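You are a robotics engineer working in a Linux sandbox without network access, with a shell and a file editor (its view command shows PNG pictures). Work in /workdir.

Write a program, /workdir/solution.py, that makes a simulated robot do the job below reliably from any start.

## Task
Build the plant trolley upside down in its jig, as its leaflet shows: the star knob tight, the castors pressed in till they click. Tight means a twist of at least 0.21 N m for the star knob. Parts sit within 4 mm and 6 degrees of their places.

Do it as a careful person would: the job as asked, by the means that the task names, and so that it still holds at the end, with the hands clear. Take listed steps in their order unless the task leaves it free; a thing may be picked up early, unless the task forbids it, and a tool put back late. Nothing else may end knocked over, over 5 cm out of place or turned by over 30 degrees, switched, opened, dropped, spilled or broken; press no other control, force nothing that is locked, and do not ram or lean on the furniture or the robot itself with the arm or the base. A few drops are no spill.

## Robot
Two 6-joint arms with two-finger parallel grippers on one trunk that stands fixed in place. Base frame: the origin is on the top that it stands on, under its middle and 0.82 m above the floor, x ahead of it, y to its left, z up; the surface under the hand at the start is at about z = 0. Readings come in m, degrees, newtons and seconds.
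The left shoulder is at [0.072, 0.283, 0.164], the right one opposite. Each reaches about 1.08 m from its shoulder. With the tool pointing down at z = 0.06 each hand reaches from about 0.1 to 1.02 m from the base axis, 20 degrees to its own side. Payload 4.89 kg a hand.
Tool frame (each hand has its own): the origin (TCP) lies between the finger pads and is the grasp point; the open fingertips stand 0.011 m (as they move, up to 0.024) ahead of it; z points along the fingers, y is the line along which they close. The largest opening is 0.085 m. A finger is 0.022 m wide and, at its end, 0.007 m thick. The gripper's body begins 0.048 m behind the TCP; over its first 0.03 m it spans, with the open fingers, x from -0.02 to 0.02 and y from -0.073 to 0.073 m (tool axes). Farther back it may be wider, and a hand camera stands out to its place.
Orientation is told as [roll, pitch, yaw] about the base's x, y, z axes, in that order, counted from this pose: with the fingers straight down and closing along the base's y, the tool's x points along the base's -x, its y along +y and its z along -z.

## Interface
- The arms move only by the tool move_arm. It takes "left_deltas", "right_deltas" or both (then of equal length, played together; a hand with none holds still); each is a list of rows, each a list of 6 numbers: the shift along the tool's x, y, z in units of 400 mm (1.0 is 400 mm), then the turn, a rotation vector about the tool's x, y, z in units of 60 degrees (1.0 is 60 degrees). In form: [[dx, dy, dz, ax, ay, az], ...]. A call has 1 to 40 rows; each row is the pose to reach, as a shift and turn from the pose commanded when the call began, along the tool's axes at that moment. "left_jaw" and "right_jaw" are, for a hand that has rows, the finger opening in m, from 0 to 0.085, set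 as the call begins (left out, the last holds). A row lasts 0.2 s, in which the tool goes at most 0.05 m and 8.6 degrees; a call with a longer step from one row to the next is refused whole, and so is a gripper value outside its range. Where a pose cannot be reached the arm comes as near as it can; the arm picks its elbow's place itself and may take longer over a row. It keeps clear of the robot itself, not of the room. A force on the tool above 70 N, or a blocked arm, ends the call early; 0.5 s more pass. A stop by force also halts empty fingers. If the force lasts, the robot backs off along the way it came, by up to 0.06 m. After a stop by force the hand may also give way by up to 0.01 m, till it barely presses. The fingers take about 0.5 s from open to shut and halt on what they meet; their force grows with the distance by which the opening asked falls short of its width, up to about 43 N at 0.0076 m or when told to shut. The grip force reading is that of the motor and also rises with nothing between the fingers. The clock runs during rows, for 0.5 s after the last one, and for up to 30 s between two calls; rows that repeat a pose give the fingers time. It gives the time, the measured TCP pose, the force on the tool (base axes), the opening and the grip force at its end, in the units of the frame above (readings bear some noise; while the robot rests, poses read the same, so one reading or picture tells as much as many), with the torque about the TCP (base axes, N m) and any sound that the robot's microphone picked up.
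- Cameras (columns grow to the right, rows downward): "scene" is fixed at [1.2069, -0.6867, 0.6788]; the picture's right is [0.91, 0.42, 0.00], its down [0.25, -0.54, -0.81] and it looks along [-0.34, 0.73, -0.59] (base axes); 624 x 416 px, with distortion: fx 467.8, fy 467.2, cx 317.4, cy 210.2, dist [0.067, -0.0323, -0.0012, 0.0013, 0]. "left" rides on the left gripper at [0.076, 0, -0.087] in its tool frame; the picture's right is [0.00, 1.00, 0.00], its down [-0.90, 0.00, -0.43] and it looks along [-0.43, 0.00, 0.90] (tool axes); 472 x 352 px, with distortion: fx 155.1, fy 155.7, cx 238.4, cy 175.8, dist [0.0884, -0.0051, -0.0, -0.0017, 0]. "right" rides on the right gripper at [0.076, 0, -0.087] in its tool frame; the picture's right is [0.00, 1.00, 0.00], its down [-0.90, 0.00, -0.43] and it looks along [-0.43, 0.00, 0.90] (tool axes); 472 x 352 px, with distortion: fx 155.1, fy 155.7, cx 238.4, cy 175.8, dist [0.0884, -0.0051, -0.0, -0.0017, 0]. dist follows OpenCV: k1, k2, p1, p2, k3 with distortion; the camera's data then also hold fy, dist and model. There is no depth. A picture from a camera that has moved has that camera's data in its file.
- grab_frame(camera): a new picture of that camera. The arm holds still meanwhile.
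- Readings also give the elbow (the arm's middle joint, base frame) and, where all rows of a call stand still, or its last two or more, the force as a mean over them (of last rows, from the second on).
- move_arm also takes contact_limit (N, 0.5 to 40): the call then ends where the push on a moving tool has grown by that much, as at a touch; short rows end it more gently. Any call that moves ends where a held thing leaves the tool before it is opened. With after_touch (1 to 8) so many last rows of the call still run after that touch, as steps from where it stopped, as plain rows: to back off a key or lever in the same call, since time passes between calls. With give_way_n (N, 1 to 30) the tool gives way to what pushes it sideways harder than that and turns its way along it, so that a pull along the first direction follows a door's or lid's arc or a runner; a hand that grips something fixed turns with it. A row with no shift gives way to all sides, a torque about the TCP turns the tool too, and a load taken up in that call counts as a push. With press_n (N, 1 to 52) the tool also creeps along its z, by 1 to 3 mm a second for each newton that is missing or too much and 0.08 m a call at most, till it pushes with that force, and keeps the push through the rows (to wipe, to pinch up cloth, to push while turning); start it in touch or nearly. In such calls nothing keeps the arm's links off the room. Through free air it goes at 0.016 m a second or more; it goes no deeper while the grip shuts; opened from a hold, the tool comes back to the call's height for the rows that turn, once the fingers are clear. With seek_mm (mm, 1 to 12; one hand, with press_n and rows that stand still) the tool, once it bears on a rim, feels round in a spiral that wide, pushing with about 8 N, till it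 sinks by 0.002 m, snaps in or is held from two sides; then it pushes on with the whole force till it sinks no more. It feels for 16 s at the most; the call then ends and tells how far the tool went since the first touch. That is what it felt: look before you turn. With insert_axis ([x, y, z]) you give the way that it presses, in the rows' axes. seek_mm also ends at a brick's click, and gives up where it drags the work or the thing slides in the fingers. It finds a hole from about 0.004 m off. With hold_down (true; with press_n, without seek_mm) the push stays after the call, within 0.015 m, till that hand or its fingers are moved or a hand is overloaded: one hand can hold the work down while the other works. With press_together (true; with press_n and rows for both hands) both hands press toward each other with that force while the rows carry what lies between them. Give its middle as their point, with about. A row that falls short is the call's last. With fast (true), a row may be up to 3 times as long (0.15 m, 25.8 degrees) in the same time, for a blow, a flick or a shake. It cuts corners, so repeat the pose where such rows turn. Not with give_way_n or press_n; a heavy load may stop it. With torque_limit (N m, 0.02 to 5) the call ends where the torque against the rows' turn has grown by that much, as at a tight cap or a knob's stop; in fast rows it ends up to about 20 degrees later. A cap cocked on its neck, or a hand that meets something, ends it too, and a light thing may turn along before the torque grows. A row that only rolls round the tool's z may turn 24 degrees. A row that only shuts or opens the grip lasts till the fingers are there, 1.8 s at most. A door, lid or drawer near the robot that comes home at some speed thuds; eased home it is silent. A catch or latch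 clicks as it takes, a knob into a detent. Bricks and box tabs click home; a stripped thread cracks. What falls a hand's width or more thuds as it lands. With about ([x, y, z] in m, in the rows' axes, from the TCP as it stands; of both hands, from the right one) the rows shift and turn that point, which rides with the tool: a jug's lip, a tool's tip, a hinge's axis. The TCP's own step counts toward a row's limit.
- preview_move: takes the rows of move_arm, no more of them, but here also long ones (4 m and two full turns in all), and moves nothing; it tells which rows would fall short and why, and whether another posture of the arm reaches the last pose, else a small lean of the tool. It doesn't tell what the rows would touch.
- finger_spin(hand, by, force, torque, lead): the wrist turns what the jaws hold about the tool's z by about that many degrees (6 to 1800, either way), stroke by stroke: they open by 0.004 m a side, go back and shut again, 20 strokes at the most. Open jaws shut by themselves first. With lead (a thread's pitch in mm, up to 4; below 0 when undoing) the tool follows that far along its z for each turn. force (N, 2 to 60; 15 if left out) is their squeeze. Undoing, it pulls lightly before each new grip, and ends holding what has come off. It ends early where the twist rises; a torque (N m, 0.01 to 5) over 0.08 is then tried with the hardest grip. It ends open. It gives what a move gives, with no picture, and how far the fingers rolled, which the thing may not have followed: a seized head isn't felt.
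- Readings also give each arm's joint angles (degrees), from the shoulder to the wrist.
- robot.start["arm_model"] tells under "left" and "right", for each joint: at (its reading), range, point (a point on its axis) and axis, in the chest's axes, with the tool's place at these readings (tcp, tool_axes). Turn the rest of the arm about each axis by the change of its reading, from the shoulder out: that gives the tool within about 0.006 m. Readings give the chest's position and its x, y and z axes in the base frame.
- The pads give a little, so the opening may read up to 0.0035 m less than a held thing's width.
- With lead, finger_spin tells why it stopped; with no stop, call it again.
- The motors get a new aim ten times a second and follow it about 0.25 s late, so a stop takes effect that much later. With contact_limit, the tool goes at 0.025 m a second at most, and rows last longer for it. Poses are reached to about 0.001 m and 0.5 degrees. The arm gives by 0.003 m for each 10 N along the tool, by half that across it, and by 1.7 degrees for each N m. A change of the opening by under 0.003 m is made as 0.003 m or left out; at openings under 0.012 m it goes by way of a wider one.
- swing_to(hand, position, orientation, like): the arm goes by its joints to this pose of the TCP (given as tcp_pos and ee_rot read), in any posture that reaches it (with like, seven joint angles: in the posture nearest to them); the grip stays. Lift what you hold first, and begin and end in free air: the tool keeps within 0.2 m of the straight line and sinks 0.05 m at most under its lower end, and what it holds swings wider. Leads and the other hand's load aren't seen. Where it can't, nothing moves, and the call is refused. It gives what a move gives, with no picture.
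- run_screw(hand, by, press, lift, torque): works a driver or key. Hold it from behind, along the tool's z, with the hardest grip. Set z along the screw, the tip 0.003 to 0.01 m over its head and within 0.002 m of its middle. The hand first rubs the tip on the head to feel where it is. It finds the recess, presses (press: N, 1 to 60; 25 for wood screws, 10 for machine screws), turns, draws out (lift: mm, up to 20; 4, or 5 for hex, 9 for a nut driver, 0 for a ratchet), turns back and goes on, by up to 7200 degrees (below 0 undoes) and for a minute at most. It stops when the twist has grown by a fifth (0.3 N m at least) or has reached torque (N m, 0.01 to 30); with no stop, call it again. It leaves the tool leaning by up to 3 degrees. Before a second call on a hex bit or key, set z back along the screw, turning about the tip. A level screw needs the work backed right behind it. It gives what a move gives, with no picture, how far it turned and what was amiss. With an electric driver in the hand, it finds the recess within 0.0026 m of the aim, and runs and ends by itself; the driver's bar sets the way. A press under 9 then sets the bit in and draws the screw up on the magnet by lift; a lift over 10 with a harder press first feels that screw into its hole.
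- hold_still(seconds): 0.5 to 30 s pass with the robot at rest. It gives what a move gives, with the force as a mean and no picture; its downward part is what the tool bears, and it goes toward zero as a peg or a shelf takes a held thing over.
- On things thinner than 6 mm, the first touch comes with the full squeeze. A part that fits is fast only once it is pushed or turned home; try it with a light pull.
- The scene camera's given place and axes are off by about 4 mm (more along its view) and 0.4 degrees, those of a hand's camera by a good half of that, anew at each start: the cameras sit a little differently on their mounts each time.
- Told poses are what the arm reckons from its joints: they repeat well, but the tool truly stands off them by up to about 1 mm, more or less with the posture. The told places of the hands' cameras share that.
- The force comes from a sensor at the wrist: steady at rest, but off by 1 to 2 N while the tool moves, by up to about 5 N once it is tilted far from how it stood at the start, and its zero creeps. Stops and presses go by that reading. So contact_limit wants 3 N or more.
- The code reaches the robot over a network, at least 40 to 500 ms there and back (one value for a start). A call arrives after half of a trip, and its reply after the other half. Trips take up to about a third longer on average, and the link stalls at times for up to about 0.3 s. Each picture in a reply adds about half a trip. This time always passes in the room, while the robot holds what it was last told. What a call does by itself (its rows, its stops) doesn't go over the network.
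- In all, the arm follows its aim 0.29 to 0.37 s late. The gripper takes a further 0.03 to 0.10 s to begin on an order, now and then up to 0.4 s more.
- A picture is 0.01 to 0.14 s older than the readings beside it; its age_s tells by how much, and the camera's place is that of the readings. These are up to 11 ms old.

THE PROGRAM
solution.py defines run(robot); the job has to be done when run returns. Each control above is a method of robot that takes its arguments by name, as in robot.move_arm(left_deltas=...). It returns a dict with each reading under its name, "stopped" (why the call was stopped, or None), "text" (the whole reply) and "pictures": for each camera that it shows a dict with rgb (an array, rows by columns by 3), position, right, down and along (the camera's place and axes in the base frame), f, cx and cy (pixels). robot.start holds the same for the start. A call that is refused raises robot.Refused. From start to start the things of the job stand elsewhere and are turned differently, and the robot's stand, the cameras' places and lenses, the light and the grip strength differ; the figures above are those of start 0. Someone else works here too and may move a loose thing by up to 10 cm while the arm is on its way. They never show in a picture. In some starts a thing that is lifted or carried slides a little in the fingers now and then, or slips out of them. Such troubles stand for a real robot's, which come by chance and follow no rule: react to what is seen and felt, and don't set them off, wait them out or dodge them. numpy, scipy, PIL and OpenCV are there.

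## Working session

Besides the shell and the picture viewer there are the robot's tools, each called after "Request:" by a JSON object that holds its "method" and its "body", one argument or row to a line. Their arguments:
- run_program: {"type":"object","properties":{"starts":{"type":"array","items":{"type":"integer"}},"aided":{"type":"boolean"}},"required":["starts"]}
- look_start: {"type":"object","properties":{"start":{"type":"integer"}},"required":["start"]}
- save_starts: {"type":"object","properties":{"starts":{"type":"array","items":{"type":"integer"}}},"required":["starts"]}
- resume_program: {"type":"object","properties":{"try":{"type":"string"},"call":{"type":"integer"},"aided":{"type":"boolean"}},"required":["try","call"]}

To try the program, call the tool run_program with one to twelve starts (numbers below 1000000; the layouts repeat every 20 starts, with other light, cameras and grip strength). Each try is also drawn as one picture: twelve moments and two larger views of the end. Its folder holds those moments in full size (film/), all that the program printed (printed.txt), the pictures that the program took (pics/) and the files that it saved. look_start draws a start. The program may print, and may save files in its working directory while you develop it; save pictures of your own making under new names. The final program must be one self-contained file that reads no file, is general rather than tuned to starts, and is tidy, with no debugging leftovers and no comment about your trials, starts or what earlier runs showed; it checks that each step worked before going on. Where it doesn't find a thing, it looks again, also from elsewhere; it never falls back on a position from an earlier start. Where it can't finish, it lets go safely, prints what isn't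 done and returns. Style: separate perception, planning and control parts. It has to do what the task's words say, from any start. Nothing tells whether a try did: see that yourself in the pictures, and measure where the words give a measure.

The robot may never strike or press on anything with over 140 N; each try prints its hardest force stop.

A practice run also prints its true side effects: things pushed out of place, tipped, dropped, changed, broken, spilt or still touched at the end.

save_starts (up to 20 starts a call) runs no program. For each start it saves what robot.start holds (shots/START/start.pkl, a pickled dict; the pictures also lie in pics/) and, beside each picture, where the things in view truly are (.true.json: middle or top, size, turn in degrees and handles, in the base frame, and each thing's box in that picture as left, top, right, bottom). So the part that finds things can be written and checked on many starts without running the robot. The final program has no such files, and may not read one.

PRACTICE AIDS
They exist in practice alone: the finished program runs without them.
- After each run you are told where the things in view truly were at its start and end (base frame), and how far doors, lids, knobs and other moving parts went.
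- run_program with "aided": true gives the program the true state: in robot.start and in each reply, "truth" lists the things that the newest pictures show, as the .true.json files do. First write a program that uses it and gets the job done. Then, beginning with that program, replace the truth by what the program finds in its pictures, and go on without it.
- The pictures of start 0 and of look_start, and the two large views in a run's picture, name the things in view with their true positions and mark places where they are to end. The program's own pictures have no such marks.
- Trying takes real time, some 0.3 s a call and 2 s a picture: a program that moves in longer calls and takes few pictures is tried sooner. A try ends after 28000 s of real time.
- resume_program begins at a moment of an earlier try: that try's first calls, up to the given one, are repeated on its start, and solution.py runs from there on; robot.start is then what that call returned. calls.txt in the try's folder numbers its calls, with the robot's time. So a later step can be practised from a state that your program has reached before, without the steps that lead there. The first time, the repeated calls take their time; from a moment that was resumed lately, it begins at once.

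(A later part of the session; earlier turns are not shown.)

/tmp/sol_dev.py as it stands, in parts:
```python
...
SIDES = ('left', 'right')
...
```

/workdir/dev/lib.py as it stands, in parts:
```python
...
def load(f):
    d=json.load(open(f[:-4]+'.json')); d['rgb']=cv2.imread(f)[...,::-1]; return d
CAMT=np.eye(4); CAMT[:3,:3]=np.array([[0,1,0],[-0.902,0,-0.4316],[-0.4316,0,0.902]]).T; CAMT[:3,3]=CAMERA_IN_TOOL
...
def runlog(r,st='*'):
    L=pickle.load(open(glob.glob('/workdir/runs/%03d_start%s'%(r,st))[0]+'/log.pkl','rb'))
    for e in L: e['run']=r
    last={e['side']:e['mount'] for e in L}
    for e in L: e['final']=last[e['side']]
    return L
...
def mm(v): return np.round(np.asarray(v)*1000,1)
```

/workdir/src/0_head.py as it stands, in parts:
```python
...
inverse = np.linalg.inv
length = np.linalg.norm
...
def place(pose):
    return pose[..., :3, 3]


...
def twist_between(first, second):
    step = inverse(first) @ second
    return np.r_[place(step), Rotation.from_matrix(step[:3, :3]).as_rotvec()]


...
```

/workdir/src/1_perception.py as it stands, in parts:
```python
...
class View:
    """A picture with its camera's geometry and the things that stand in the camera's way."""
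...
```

View /workdir/runs/017_start105/film.png

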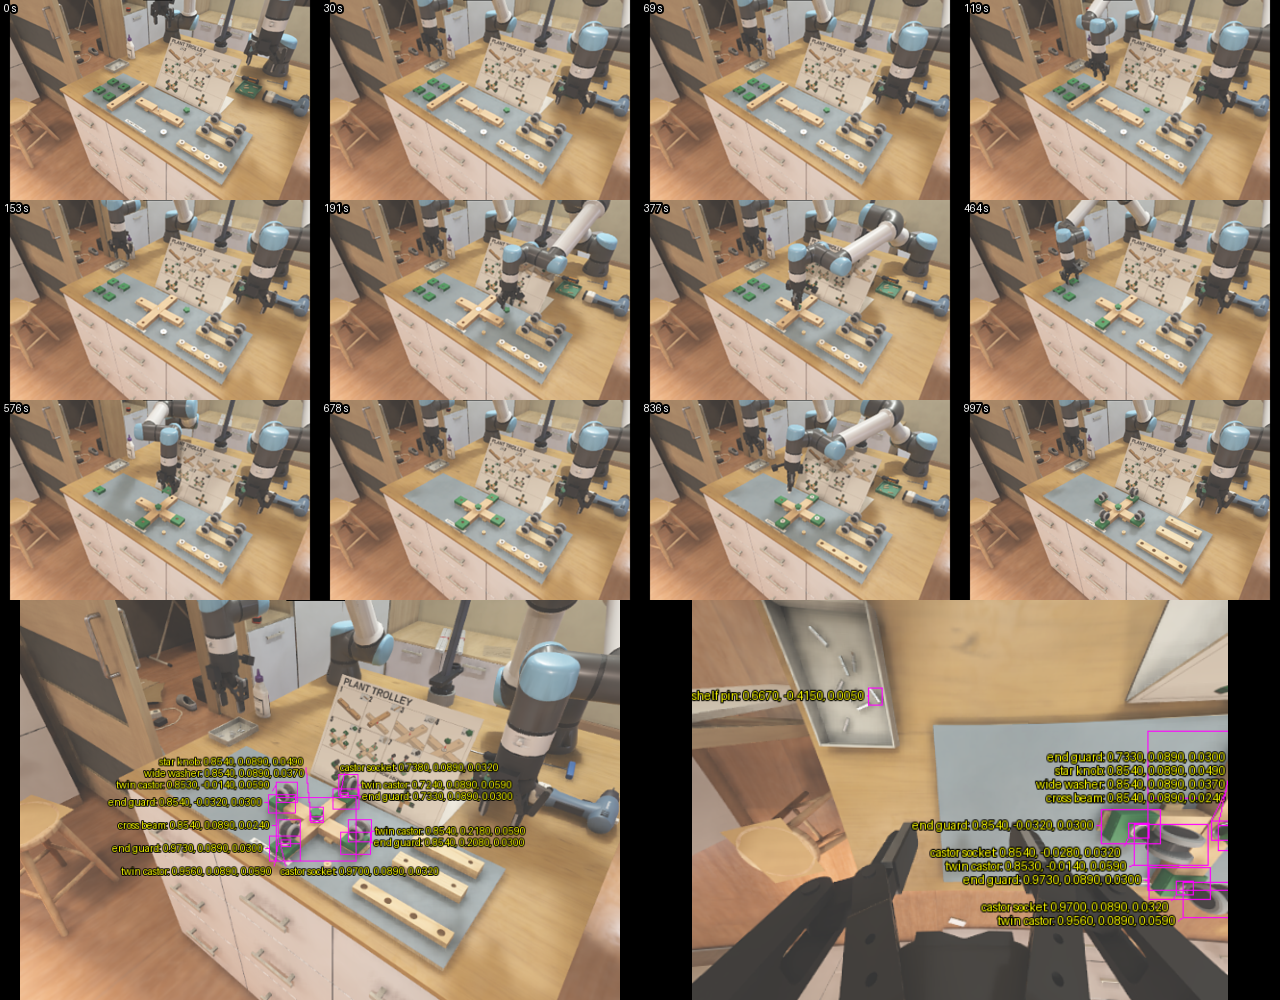

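```bash
cd /workdir && sed -n '156,166p;434,440p' runs/017_start105/trace.txt | cut -c1-230; cd dev; cat > s5.py <<'EOF'
from lib import *
for st in (105,106):
    L=runlog(17,st); T={s:[] for s in SIDES}
    for e in L: T[e['side']].append((e,inverse(e['tool'])@View(dict(e['pic'],rgb=np.zeros((4,4,3)))).told))
    for s in SIDES:
        tw=np.array([twist_between(CAMT,t) for _,t in T[s]]); med=np.median(tw,axis=0)
        print(st,s,mm(med[:3]),np.degrees(med[3:]).round(2))
        for (e,_),t in zip(T[s],tw):
            d=t-med
            if length(d[:3])>0.0007 or length(d[3:])>0.005: print('   ',e['n'],e['tag'],mm(d[:3]),np.degrees(d[3:]).round(1),'age',e['pic'].get('age_s'))
EOF
python3 s5.py
```

```text
156 grab_frame {'camera': 'left'}
157 492.5 move_arm {'left_deltas': 3} [0.7723, 0.0144, 0.0842] [0.0, 0.2, 120.1] F [0.4, -0.1, -0.8] T [0.03, 0.03, -0.01] w 0.0507 j7 140.3 
158 497.3 move_arm {'left_deltas': 20} [0.8246, 0.1188, 0.114] [0.1, 0.0, -19.7] F [-0.2, -0.6, -0.2] T [0.09, -0.05, 0.0] w 0.0507 j7 -7.5 
159 499.7 move_arm {'left_deltas': 9} [0.8506, 0.1707, 0.1182] [-0.1, 0.5, -89.4] F [-0.2, -0.3, 0.3] T [0.03, -0.04, 0.0] w 0.0507 j7 -81.1 
160 grab_frame {'camera': 'left'}
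161 501.7 move_arm {'left_deltas': 3} [0.85, 0.2116, 0.0752] [0.2, 0.1, -89.3] F [0.3, -0.6, -0.1] T [0.08, 0.02, 0.01] w 0.0507 j7 -84.0 
162 502.6 move_arm {'left_deltas': 1} [0.8501, 0.2112, 0.0673] [0.1, 0.1, -89.4] F [0.5, -0.1, 0.4] T [0.01, 0.06, 0.01] w 0.0507 j7 -84.0 
163 503.9 move_arm {'left_deltas': 6, 'contact_limit': 5.0} [0.8503, 0.211, 0.063] [0.2, 0.1, -89.4] F [0.0, -0.9, 1.7] T [0.12, 0.01, 0.02] w 0.0507 j7 -84.0 
164 508.7 move_arm {'left_deltas': 2, 'press_n': 8, 'seek_mm': 2} [0.8528, 0.2119, 0.048] [-0.1, 0.2, -89.3] F [0.0, -0.5, 0.1] T [0.08, -0.01, 0.01] w 0.0507 j7 -84.0 ['the left tool went since the first touch: [0.002, 0.0009, -0
165 509.6 move_arm {'left_deltas': 1, 'contact_limit': 6.0} [0.8525, 0.2091, 0.0493] [-0.1, 0.2, -89.3] F [-0.1, -0.2, 0.0] T [0.03, -0.02, 0.01] w 0.0507 j7 -83.8 
166 510.9 move_arm {'left_deltas': 2, 'left_jaw': 0.065} [0.8525, 0.2091, 0.0493] [-0.1, 0.2, -89.3] F [0.0, -0.1, 0.1] T [0.01, -0.01, 0.0] w 0.0647 j7 -83.8 
434 grab_frame {'camera': 'left'}
435 931.2 move_arm {'left_deltas': 3} [0.837, 0.3517, 0.1138] [0.1, 1.9, 90.3] F [0.4, -0.4, -0.6] T [0.07, 0.04, -0.01] w 0.0384 j7 84.8 
436 935.9 move_arm {'left_deltas': 20} [0.7487, 0.1989, 0.1355] [-0.6, -1.1, -68.3] F [0.1, 0.0, -0.4] T [0.01, 0.02, 0.0] w 0.0384 j7 -61.6 
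437 939.4 move_arm {'left_deltas': 14} [0.6864, 0.0915, 0.1515] [0.2, -0.2, -179.4] F [0.8, -0.3, -0.6] T [0.04, 0.11, 0.01] w 0.0384 j7 -162.7 
438 grab_frame {'camera': 'left'}
439 942.4 move_arm {'left_deltas': 3} [0.7284, 0.093, 0.1139] [0.2, -0.2, -179.3] F [-0.1, -0.6, -0.2] T [0.07, -0.04, 0.0] w 0.0384 j7 -163.6 
440 943.2 move_arm {'left_deltas': 1} [0.7277, 0.0919, 0.1054] [0.2, -0.2, -179.3] F [0.0, 0.0, -0.5] T [0.0, 0.0, 0.02] w 0.0384 j7 -163.6 
105 left [0.5 0.8 0.9] [ 0.12 -0.01  0.04]
    6 scan [ 1.2 -0.1 -0.1] [ 0.1 -0.  -0. ] age 0.111
    8 scan [ 1.  -0.6 -0.1] [ 0.  -0.1 -0. ] age 0.101
    10 scan [ 0.8 -0.7 -0. ] [-0. -0.  0.] age 0.107
    13 scan [-2.  -1.7 -0.2] [-0.1  0.  -0. ] age 0.107
    15 scan [-2.  -1.5 -0.5] [-0.1  0.   0. ] age 0.111
    30 calibrate [ 0.9 -0.1  0.3] [-0.  -0.1  0. ] age 0.1
    32 calibrate [ 0.  -2.4 -0.7] [-0.1 -0.  -0. ] age 0.107
    34 calibrate [-2.4 -1.   0.3] [-0.1  0.   0. ] age 0.12
    58 pick [-0.4  0.7  1. ] [-0.   0.   0.1] age 0.12
    63 grip [-0.3  0.9  0.5] [0.  0.  0.1] age 0.113
    77 pick [-1.9 -0.7 -0.2] [-0.  0. -0.] age 0.11
    82 grip [-2.1 -0.9 -0.1] [-0.1  0.   0.1] age 0.116
    85 put [-2.1 -0.6 -0.2] [-0.   0.1  0.1] age 0.11
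    96 finish [-2.1 -0.3 -0.3] [0.  0.1 0.1] age 0.116
    114 pick [ 1.2 -0.3 -0. ] [ 0.2 -0.1 -0.1] age 0.095
    119 grip [ 0.9 -0.7  0.1] [ 0. -0.  0.] age 0.115
    123 put [-1.2  0.7  0.1] [-0.   0.1 -0. ] age 0.109
    132 finish [-1.   0.7  0.6] [-0.1  0.1 -0. ] age 0.112
    151 pick [0.5 0.7 0.6] [ 0.1 -0.   0. ] age 0.102
    156 grip [0.7 0.2 0.5] [ 0. -0. -0.] age 0.108
    160 put [-2.  -1.6 -0.3] [-0.1  0.1  0. ] age 0.092
    169 finish [-2.2 -1.4 -0.5] [-0.2  0.1  0.1] age 0.098
    173 study [ 0.9 -0.1  0.2] [ 0.  -0.1  0. ] age 0.098
    175 study [ 0.1 -2.2 -0.8] [-0.  -0.1 -0. ] age 0.118
    177 study [-2.1 -1.  -0.5] [-0.1  0.1 -0. ] age 0.105
    180 pick [ 0.9 -0.2  0.1] [ 0.  -0.1 -0. ] age 0.095
    185 grip [ 0.7 -0.3  0. ] [ 0.1 -0.   0. ] age 0.092
    188 put [ 1.2 -0.2 -0.1] [-0.  -0.1 -0. ] age 0.108
    196 finish [ 0.9  0.  -0. ] [ 0.  -0.1  0. ] age 0.115
    277 pick [-0.5  0.9  0.1] [ 0.  0. -0.] age 0.091
    282 grip [-0.6  1.2 -0.1] [ 0.  0. -0.] age 0.111
    285 put [0.  0.8 0.1] [-0.   0.1  0. ] age 0.104
    293 finish [-0.2  1.2 -0.3] [-0.  0. -0.] age 0.121
    296 study [0.9 0.5 0.1] [-0. -0. -0.] age 0.111
    298 study [-0.4 -2.5 -1.1] [-0.1 -0.  -0. ] age 0.097
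    300 study [-2.2 -0.7 -0.5] [-0.1  0.  -0. ] age 0.104
    303 pick [-0.1  1.1 -0.2] [ 0.  0. -0.] age 0.111
    308 grip [-0.1  1.2 -0.1] [0. 0. 0.] age 0.111
    311 put [-0.2  0.9  0.1] [-0.  0. -0.] age 0.121
    319 finish [-0.5  0.9 -0.4] [-0.   0.1  0. ] age 0.107
    321 pick [-0.1  0.5  0.9] [-0.  -0.  -0.1] age 0.114
    326 grip [-0.3  0.4  0.8] [ 0.1  0.  -0. ] age 0.091
    329 put [-0.4  0.4  0.4] [0. 0. 0.] age 0.097
    340 finish [ 0.8  0.1 -0. ] [0. 0. 0.] age 0.117
    347 grip [-0.4  0.5  0.5] [0. 0. 0.] age 0.1
    350 put [ 0.2 -0.   1. ] [ 0. -0.  0.] age 0.12
    360 pick [-0.4  1.1  0.4] [ 0.1  0.  -0. ] age 0.1
    365 grip [-0.1  0.6  0.6] [ 0.1 -0.   0. ] age 0.117
    368 put [0.4 0.7 0.1] [0.1 0.1 0.1] age 0.12
    377 pick [ 1.1  0.1 -0.5] [ 0.1 -0.   0. ] age 0.11
    382 grip [ 1.1 -0.1  0. ] [-0.  -0.1  0.1] age 0.12
    387 put [-1.1  0.9  0.3] [-0.   0.1  0. ] age 0.09
    403 finish [-1.   1.1 -0. ] [-0.   0.1 -0. ] age 0.117
    406 pick [ 1.2 -0.2 -0.1] [-0.  -0.1 -0. ] age 0.113
    411 grip [ 1.3 -0.6 -0. ] [ 0.  -0.1 -0. ] age 0.107
    414 put [ 1.  -0.5  0.1] [-0.  -0.1 -0. ] age 0.09
    427 finish [ 0.9 -0.1 -0.1] [ 0. -0.  0.] age 0.11
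    429 pick [ 0.8 -0.3  0.2] [-0.  -0.1 -0. ] age 0.09
    434 grip [1.1 0.1 0.3] [ 0.  -0.1 -0. ] age 0.117
    438 put [-1.3  0.2  0.3] [-0.  0. -0.] age 0.11
    450 finish [-1.1  0.3  0.5] [-0. -0.  0.] age 0.12
    453 pick [ 1.3 -0.4  0. ] [ 0.  -0.1 -0. ] age 0.12
    458 grip [ 1.  -0.1 -0.2] [ 0.  -0.1 -0. ] age 0.106
    461 put [ 1.2 -0.4  0.3] [-0.  -0.1  0. ] age 0.093
    474 finish [ 0.7 -0.  -0.3] [ 0. -0. -0.] age 0.093
105 right [ 0.1  0.8 -0.4] [ 0.05 -0.01  0.04]
    3 scan [-0.2 -1.8 -0.6] [-0.  -0.1  0. ] age 0.105
    18 scan [0.2 1.  0.4] [-0.   0.1 -0. ] age 0.098
    20 scan [0.3 1.  0.6] [-0.1  0.1  0. ] age 0.112
    23 calibrate [ 0.3 -1.  -1. ] [ 0.1 -0.1  0.1] age 0.122
    25 calibrate [-1.5  0.3 -0.3] [ 0.  -0.  -0.1] age 0.095
    27 calibrate [0.3 1.  0.5] [0.  0.1 0. ] age 0.102
    38 pick [ 1.4 -0.3 -0.4] [0.1 0.1 0. ] age 0.105
    43 grip [ 1.4 -0.4  0. ] [ 0.1  0.  -0. ] age 0.098
    46 put [ 1.4 -0.5 -0.2] [0.  0.  0.1] age 0.115
    54 finish [ 1.3 -0.4 -0.4] [0.  0.1 0. ] age 0.098
    99 pick [-1.7 -0.  -0.3] [-0.1 -0.1 -0. ] age 0.12
    104 grip [-1.7 -0.  -0.1] [-0. -0. -0.] age 0.093
    107 put [-1.1 -1.1 -0.6] [ 0.1 -0.1 -0. ] age 0.093
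    136 pick [-0.   1.1  0.5] [0.  0.1 0. ] age 0.1
    141 grip [0.  1.2 0.5] [-0.  0.  0.] age 0.11
    144 put [-0.7  1.   0.4] [-0.  0.  0.] age 0.106
    199 pick [0.  0.8 0.5] [-0.   0.1 -0. ] age 0.093
    204 grip [0.  1.1 0.3] [0.  0.1 0. ] age 0.106
    207 put [-1.5 -0.1  0. ] [-0. -0. -0.] age 0.116
    215 finish [-1.6  0.   0. ] [-0.  -0.1  0. ] age 0.113
    217 pick [-1.2 -0.2  0.1] [-0.  -0.1 -0. ] age 0.113
    226 study [ 0.3 -1.4 -0.6] [ 0.1 -0.  -0.1] age 0.116
    228 study [-1.5 -0.8  0.5] [ 0.  -0.1 -0.1] age 0.122
    230 study [ 0.7  1.4 -0. ] [0. 0. 0.] age 0.102
    232 pick [-1.6  0.1 -0.1] [-0. -0. -0.] age 0.122
    237 grip [-1.3  0.2 -0.1] [ 0.  -0.1  0. ] age 0.112
    240 put [-0.4 -1.3 -0.9] [ 0.2 -0.  -0.1] age 0.096
    248 finish [-0.4 -1.2 -0.9] [ 0. -0.  0.] age 0.122
    250 study [ 0.2 -1.3 -0.1] [ 0.1 -0.   0.1] age 0.102
    252 study [-1.5 -0.2 -0.2] [-0.  -0.  -0.1] age 0.122
    254 study [0.8 0.8 0.4] [ 0.   0.1 -0.1] age 0.119
    256 pick [0.1 1.4 1.1] [-0.1  0.   0. ] age 0.119
    261 grip [0.2 0.9 0.4] [-0.1  0.  -0. ] age 0.096
    264 put [0.2 1.2 0.1] [-0.1  0.   0. ] age 0.119
    273 finish [-0.   1.2  0.8] [-0.   0.1 -0. ] age 0.109
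106 left [-0.4 -1.3  0.7] [0.07 0.03 0.01]
    6 scan [-1.2  0.5  0.1] [ 0.  -0.   0.1] age 0.05
    8 scan [-1.5  0.4 -0. ] [0. 0. 0.] age 0.049
    10 scan [-1.8  0.   0.1] [-0.  0. -0.] age 0.048
    13 scan [2.  2.1 0.6] [-0.1 -0.  -0.1] age 0.048
    15 scan [2.5 1.8 0.6] [-0.1 -0.1 -0. ] age 0.019
    30 calibrate [-0.8 -0.2 -0.3] [ 0.1 -0.   0.1] age 0.045
    32 calibrate [-0.4  2.8  1.1] [ 0.  -0.1 -0.1] age 0.034
    34 calibrate [2.3 1.9 0. ] [-0.  -0.1 -0.1] age 0.036
    66 put [-0.7 -0.8 -0.3] [0.1 0.1 0. ] age 0.049
    73 finish [-0.1 -0.9 -0.2] [-0.1  0.1  0. ] age 0.019
    76 pick [2.2 1.  0.5] [-0.1 -0.1 -0.1] age 0.035
    81 grip [1.9 1.1 0.2] [-0.1 -0.  -0. ] age 0.029
    84 put [2.1 1.7 0.1] [ 0.1 -0.  -0.1] age 0.039
    95 finish [2.3 1.2 0. ] [-0.1  0.  -0. ] age 0.04
    128 pick [-2.2  2.2  0. ] [ 0.1 -0.1 -0. ] age 0.019
    133 grip [-1.5  2.   0.3] [ 0.1  0.  -0. ] age 0.045
    137 put [1.4 0.  0.7] [-0.1  0.   0. ] age 0.028
    146 finish [ 1.4 -0.  -0.3] [-0.1  0.   0. ] age 0.019
    150 study [-0.5 -0.3  0.4] [ 0.  -0.1  0.1] age 0.021
    152 study [-0.5  2.3  1.3] [ 0.1 -0.  -0.1] age 0.019
    154 study [1.8 1.2 0.7] [-0.1  0.  -0. ] age 0.021
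    156 pick [ 1.3 -0.3  0.2] [-0.1  0.  -0. ] age 0.048
    161 grip [ 0.9 -0.1  0.3] [ 0.  0. -0.] age 0.047
    164 put [ 1.  -0.2  0.2] [-0.1  0.   0. ] age 0.027
    172 finish [1.5 0.  0.7] [-0.2 -0.  -0. ] age 0.031
    191 pick [-1.5 -0.3  0. ] [-0.1  0.1 -0. ] age 0.017
    196 grip [-0.7 -0.2 -0.3] [-0. -0. -0.] age 0.022
    200 put [2.1 2.1 0.7] [-0. -0. -0.] age 0.022
    214 finish [2.2 2.1 0.4] [-0.1 -0.1 -0. ] age 0.025
    271 finish [-0.5 -0.7 -0.1] [-0.1 -0.   0. ] age 0.043
    273 pick [ 0.2 -0.7 -0.2] [0. 0. 0.] age 0.018
    281 put [ 0.4 -0.9 -0.3] [ 0. -0.  0.] age 0.025
    288 finish [-0.2 -0.4 -0.6] [-0.1  0.   0.1] age 0.026
    290 pick [ 0.4 -0.5 -0.6] [-0.  0.  0.] age 0.048
    295 grip [ 0.1 -0.4 -0.7] [-0.  0. -0.] age 0.027
    298 put [-0.5  0.1 -0.7] [ 0.  -0.  -0.1] age 0.019
    305 finish [-0.5 -0.4 -0.4] [ 0.  0. -0.] age 0.046
    307 pick [ 0.8 -0.4 -0. ] [-0. -0.  0.] age 0.038
    312 grip [ 0.3 -0.5 -0.4] [-0.   0.1 -0. ] age 0.044
    322 finish [-0.2 -0.9  0.3] [-0.1 -0.1  0. ] age 0.043
    324 pick [-1.2  0.7  0.6] [0.1 0.  0. ] age 0.039
    329 grip [-1.2  0.6  0.2] [ 0.1 -0.   0. ] age 0.033
    334 put [ 1.3 -0.1  0.1] [-0.1  0.  -0. ] age 0.032
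    350 finish [ 0.8 -0.7  0.4] [-0.2 -0.  -0.1] age 0.046
    353 pick [-1.2  0.4 -0.2] [ 0.  -0.1  0.1] age 0.036
    358 grip [-1.2  0.6 -0.2] [ 0. -0.  0.] age 0.032
    361 put [-1.3  0.6 -0.2] [0. 0. 0.] age 0.023
    373 finish [-1.2  0.6 -0. ] [0.1 0.  0. ] age 0.038
    375 pick [-1.4  0.4 -0.4] [ 0. -0. -0.] age 0.047
    380 grip [-1.1  0.5 -0.1] [ 0. -0. -0.] age 0.042
    384 put [ 1.2 -0.1 -0.9] [ 0.  0. -0.] age 0.045
    386 put [ 1.1 -0.  -0.3] [ 0.  0. -0.] age 0.031
    402 finish [ 1.  -0.3 -0.7] [-0.2  0.1  0. ] age 0.036
    405 pick [-1.3  0.3  0.1] [ 0.1 -0.   0.1] age 0.05
    410 grip [-1.4  0.5 -0. ] [ 0.1 -0.  -0. ] age 0.035
    413 put [-1.3  0.5  0.4] [ 0. -0.  0.] age 0.031
    427 finish [-1.1  0.6 -0.2] [ 0. -0.  0.] age 0.043
106 right [ 0.2  0.6 -0.8] [ 0.1  -0.04 -0.01]
    3 scan [0.1 2.  0.7] [ 0.1 -0.1  0.1] age 0.018
    18 scan [-0.2 -0.9 -0.4] [-0.   0.1 -0.1] age 0.017
    20 scan [ 0.2 -1.3 -0.5] [-0.1  0.   0. ] age 0.036
    23 calibrate [-0.4  1.9  0.9] [0.1 0.  0.1] age 0.026
    25 calibrate [ 1.5 -0.  -0.1] [ 0.  -0.  -0.1] age 0.025
    27 calibrate [-0.9 -1.8 -0.5] [-0.1  0.1 -0.1] age 0.028
    38 pick [-2.  -0.3  0. ] [-0.   0.1 -0.1] age 0.044
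    43 grip [-1.9 -0.   0.3] [0.  0.1 0. ] age 0.031
    46 put [-1.3  0.2  0.1] [-0.  0.  0.] age 0.023
    54 finish [-2.2  0.   0.3] [-0.1  0.1  0. ] age 0.02
    98 pick [ 1.4  0.2 -0.1] [ 0.1 -0.  -0. ] age 0.026
    107 study [-0.6  1.9  0.9] [ 0.  -0.   0.1] age 0.047
    109 study [1.3 0.  0.5] [ 0.1  0.1 -0.1] age 0.026
    111 study [-1.2 -1.5 -0.2] [-0.   0.  -0.1] age 0.032
    113 pick [ 1.7 -0.   0.3] [ 0.  -0.1  0.1] age 0.033
    118 grip [1.3 0.3 0.3] [0.1 0.  0. ] age 0.021
    121 put [0.4 1.5 0.7] [0. 0. 0.] age 0.042
    176 pick [-0.3 -1.6 -0.8] [-0.1 -0.  -0. ] age 0.027
    181 grip [-0.3 -1.4 -1. ] [-0.1 -0.  -0. ] age 0.044
    184 put [ 0.8 -1.1 -0.7] [ 0. -0.  0.] age 0.016
    217 pick [-0.4 -1.9 -0.1] [-0.1  0.1 -0.1] age 0.041
    222 grip [-0.1 -1.3 -0.6] [-0.1 -0.  -0. ] age 0.025
    225 put [ 1.5 -0.3  0.2] [-0.  -0.1 -0. ] age 0.04
    233 finish [ 1.8  0.1 -0.1] [-0.1 -0.   0. ] age 0.026
    235 pick [1.8 0.  0.1] [-0.1 -0.1 -0. ] age 0.021
    240 grip [ 1.5  0.  -0.1] [ 0. -0.  0.] age 0.036
    243 put [-0.6  1.3  1. ] [0.  0.1 0. ] age 0.039
    251 finish [ 0.1  2.1 -0. ] [ 0.1 -0.  -0.1] age 0.019
```

```bash
cd /workdir/dev; cat > s6.py <<'EOF'
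from lib import *
for r,st in ((14,100),(14,101),(14,103),(17,105),(17,106)):
    L=runlog(r,st)
    for s in SIDES:
        E=[e for e in L if e['side']==s]; A=[];b=[];b2=[]
        for e in E:
            c=View(dict(e['pic'],rgb=np.zeros((4,4,3)))).told; n=e['tool']@CAMT
            A.append(np.c_[np.eye(3),e['tool'][:3,:3]]); b.append(place(c)-place(n)); b2.append(Rotation.from_matrix(c[:3,:3]@n[:3,:3].T).as_rotvec())
        A=np.vstack(A); out=[]
        for y,k in((np.concatenate(b),1000),(np.concatenate(b2),57.3)):
            x=np.linalg.lstsq(np.vstack([A,0.01*np.eye(6)]),np.r_[y,np.zeros(6)],rcond=None)[0]; out.append('base %s tool %s res %.2f'%((x[:3]*k).round(2),(x[3:]*k).round(2),np.std(A@x-y)*k))
        print(st,s,len(E),' | '.join(out))
EOF
python3 s6.py; python3 -c "
import json;d=json.load(open('/workdir/start0/pics/000_left.json'));print(d)"; grep -h "sight" ../runs/017_start106/log.txt | cut -c1-130 | head -20
```

```text
100 left 35 base [-0.61  1.4  -0.86] tool [-0.21  0.03 -0.13] res 0.28 | base [ 0.04 -0.01  0.16] tool [-0.    0.07  0.06] res 0.06
100 right 21 base [-0.86 -1.03  1.43] tool [-0.31 -0.07  0.71] res 0.20 | base [ 0.05 -0.03  0.11] tool [0.   0.06 0.  ] res 0.05
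101 left 43 base [-1.25  0.31 -0.93] tool [-0.19  0.05 -0.31] res 0.26 | base [-0.01 -0.02 -0.08] tool [ 0.01  0.06 -0.02] res 0.06
101 right 17 base [ 0.23 -1.21  1.96] tool [-0.24  0.05  1.34] res 0.19 | base [-0.   -0.03 -0.03] tool [0.02 0.06 0.  ] res 0.05
103 left 44 base [-0.89 -1.15 -0.45] tool [-0.3  -0.04  0.13] res 0.22 | base [-0.    0.01  0.02] tool [ 0.    0.07 -0.01] res 0.05
103 right 17 base [ 1.13 -0.27  0.46] tool [-0.31  0.03 -0.19] res 0.21 | base [0.   0.   0.04] tool [-0.    0.07  0.02] res 0.05
105 left 71 base [-1.49  0.56 -0.86] tool [-0.28  0.03 -0.16] res 0.21 | base [-0.06 -0.04 -0.03] tool [0.   0.08 0.03] res 0.04
105 right 35 base [ 0.16 -1.42  1.04] tool [-0.34 -0.02  0.25] res 0.20 | base [-0.06 -0.05  0.03] tool [-0.01  0.08  0.08] res 0.03
106 left 64 base [ 1.72 -0.88 -0.95] tool [-0.29 -0.03 -0.1 ] res 0.24 | base [-0.05  0.05  0.03] tool [0.   0.06 0.03] res 0.04
106 right 28 base [-0.03  1.73 -0.36] tool [-0.29  0.05 -1.3 ] res 0.27 | base [-0.05  0.02 -0.11] tool [ 0.02  0.09 -0.11] res 0.05
{'position': [0.5418, 0.3332, 0.385], 'right': [0.0022, 1.0, -0.0014], 'down': [0.9018, -0.0014, 0.432], 'along': [0.432, -0.0022, -0.9018], 'f': 155.1, 'cx': 238.4, 'cy': 175.8, 'fy': 155.7, 'dist': [0.0884, -0.0051, -0.0, -0.0017, 0], 'model': 'radial', 'age_s': 0.114}
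[38 122] sight cross beam True 1.00 moved [-0.1  0.2  0. ] -0.1 true-est [-0.3 -0.6 -0. ] dyaw 0 dtilt -0
[46 134] sight studded beam True 0.87 moved [-1.8  0.7  0. ] -0.2 true-est [-0.2 -0.1 -0. ] dyaw 0 dtilt -0
[54 144] sight cross beam True 1.00 moved [-0.2  0.4  0. ] 0.1 true-est [ 0.  -0.5 -0. ] dyaw -0 dtilt -0
[58 156] sight washer True 0.63 moved [ 0.7 -0.   0. ] -0.1 true-est [-2.   1.   0.5] dyaw 0 dtilt 0
[66 166] sight studded beam True 0.97 moved [ 2.3 -1.6  0. ] 0.1 true-est [-2.4  1.5 -0. ] dyaw -0 dtilt -0
[73 174] sight washer True 0.90 moved [0.2 0.1 0. ] 0.1 true-est [-2.6  1.5  0.5] dyaw 0 dtilt -0
[76 183] sight star knob True 1.00 moved [0.2 0.5 0. ] -0.2 true-est [-1.9 -0.8  0.5] dyaw 0 dtilt -0
[84 194] sight studded beam True 0.93 moved [-0.5  1.5  0. ] 0.0 true-est [-2. -0. -0.] dyaw -0 dtilt -0
[95 374] sight star knob True 1.00 moved [-0.  -0.3  0. ] -14.0 true-est [-1.1 -0.5 -0.5] dyaw 0 dtilt -0
[98 386] sight end guard True 1.00 moved [-0.1  0.3  0. ] 0.0 true-est [-0.4 -0.8  0. ] dyaw -0 dtilt -0
[113 424] sight end guard True 1.00 moved [-0.1 -0.1  0. ] -0.2 true-est [ 0.  -0.8  0. ] dyaw 0 dtilt 0
[128 449] sight end guard True 1.00 moved [ 2.  -1.7  0. ] 0.2 true-est [-1.5  1.3  0. ] dyaw -0 dtilt 0
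[137 467] sight cross beam True 0.83 moved [ 2.1 -1.1  0. ] 0.6 true-est [-2.   0.6 -0. ] dyaw 0 dtilt -0
[146 483] sight end guard True 0.99 moved [2.3 0.2 0. ] -0.3 true-est [-2.2  1.  -0. ] dyaw -0 dtilt -0
[156 509] sight end guard True 0.99 moved [-0.1  0.   0. ] -0.0 true-est [-2.3  0.8 -0. ] dyaw -0 dtilt 0
[164 519] sight cross beam True 0.79 moved [ 0.1 -0.2  0. ] -0.1 true-est [-2.1  0.8 -0. ] dyaw 0 dtilt -0
[172 529] sight end guard True 0.98 moved [-0.   0.3  0. ] 0.1 true-est [-2.1  1.3 -0. ] dyaw 0 dtilt 0
[176 545] sight end guard True 1.00 moved [ 0.1 -0.1  0. ] -0.2 true-est [-0.1 -0.9  0. ] dyaw 0 dtilt -0
[191 570] sight end guard True 1.00 moved [ 1.1 -1.7  0. ] 0.1 true-est [-2.4  1.3  0. ] dyaw -0 dtilt 0
[200 587] sight studded beam True 0.88 moved [-0.  -0.1  0. ] 0.3 
```

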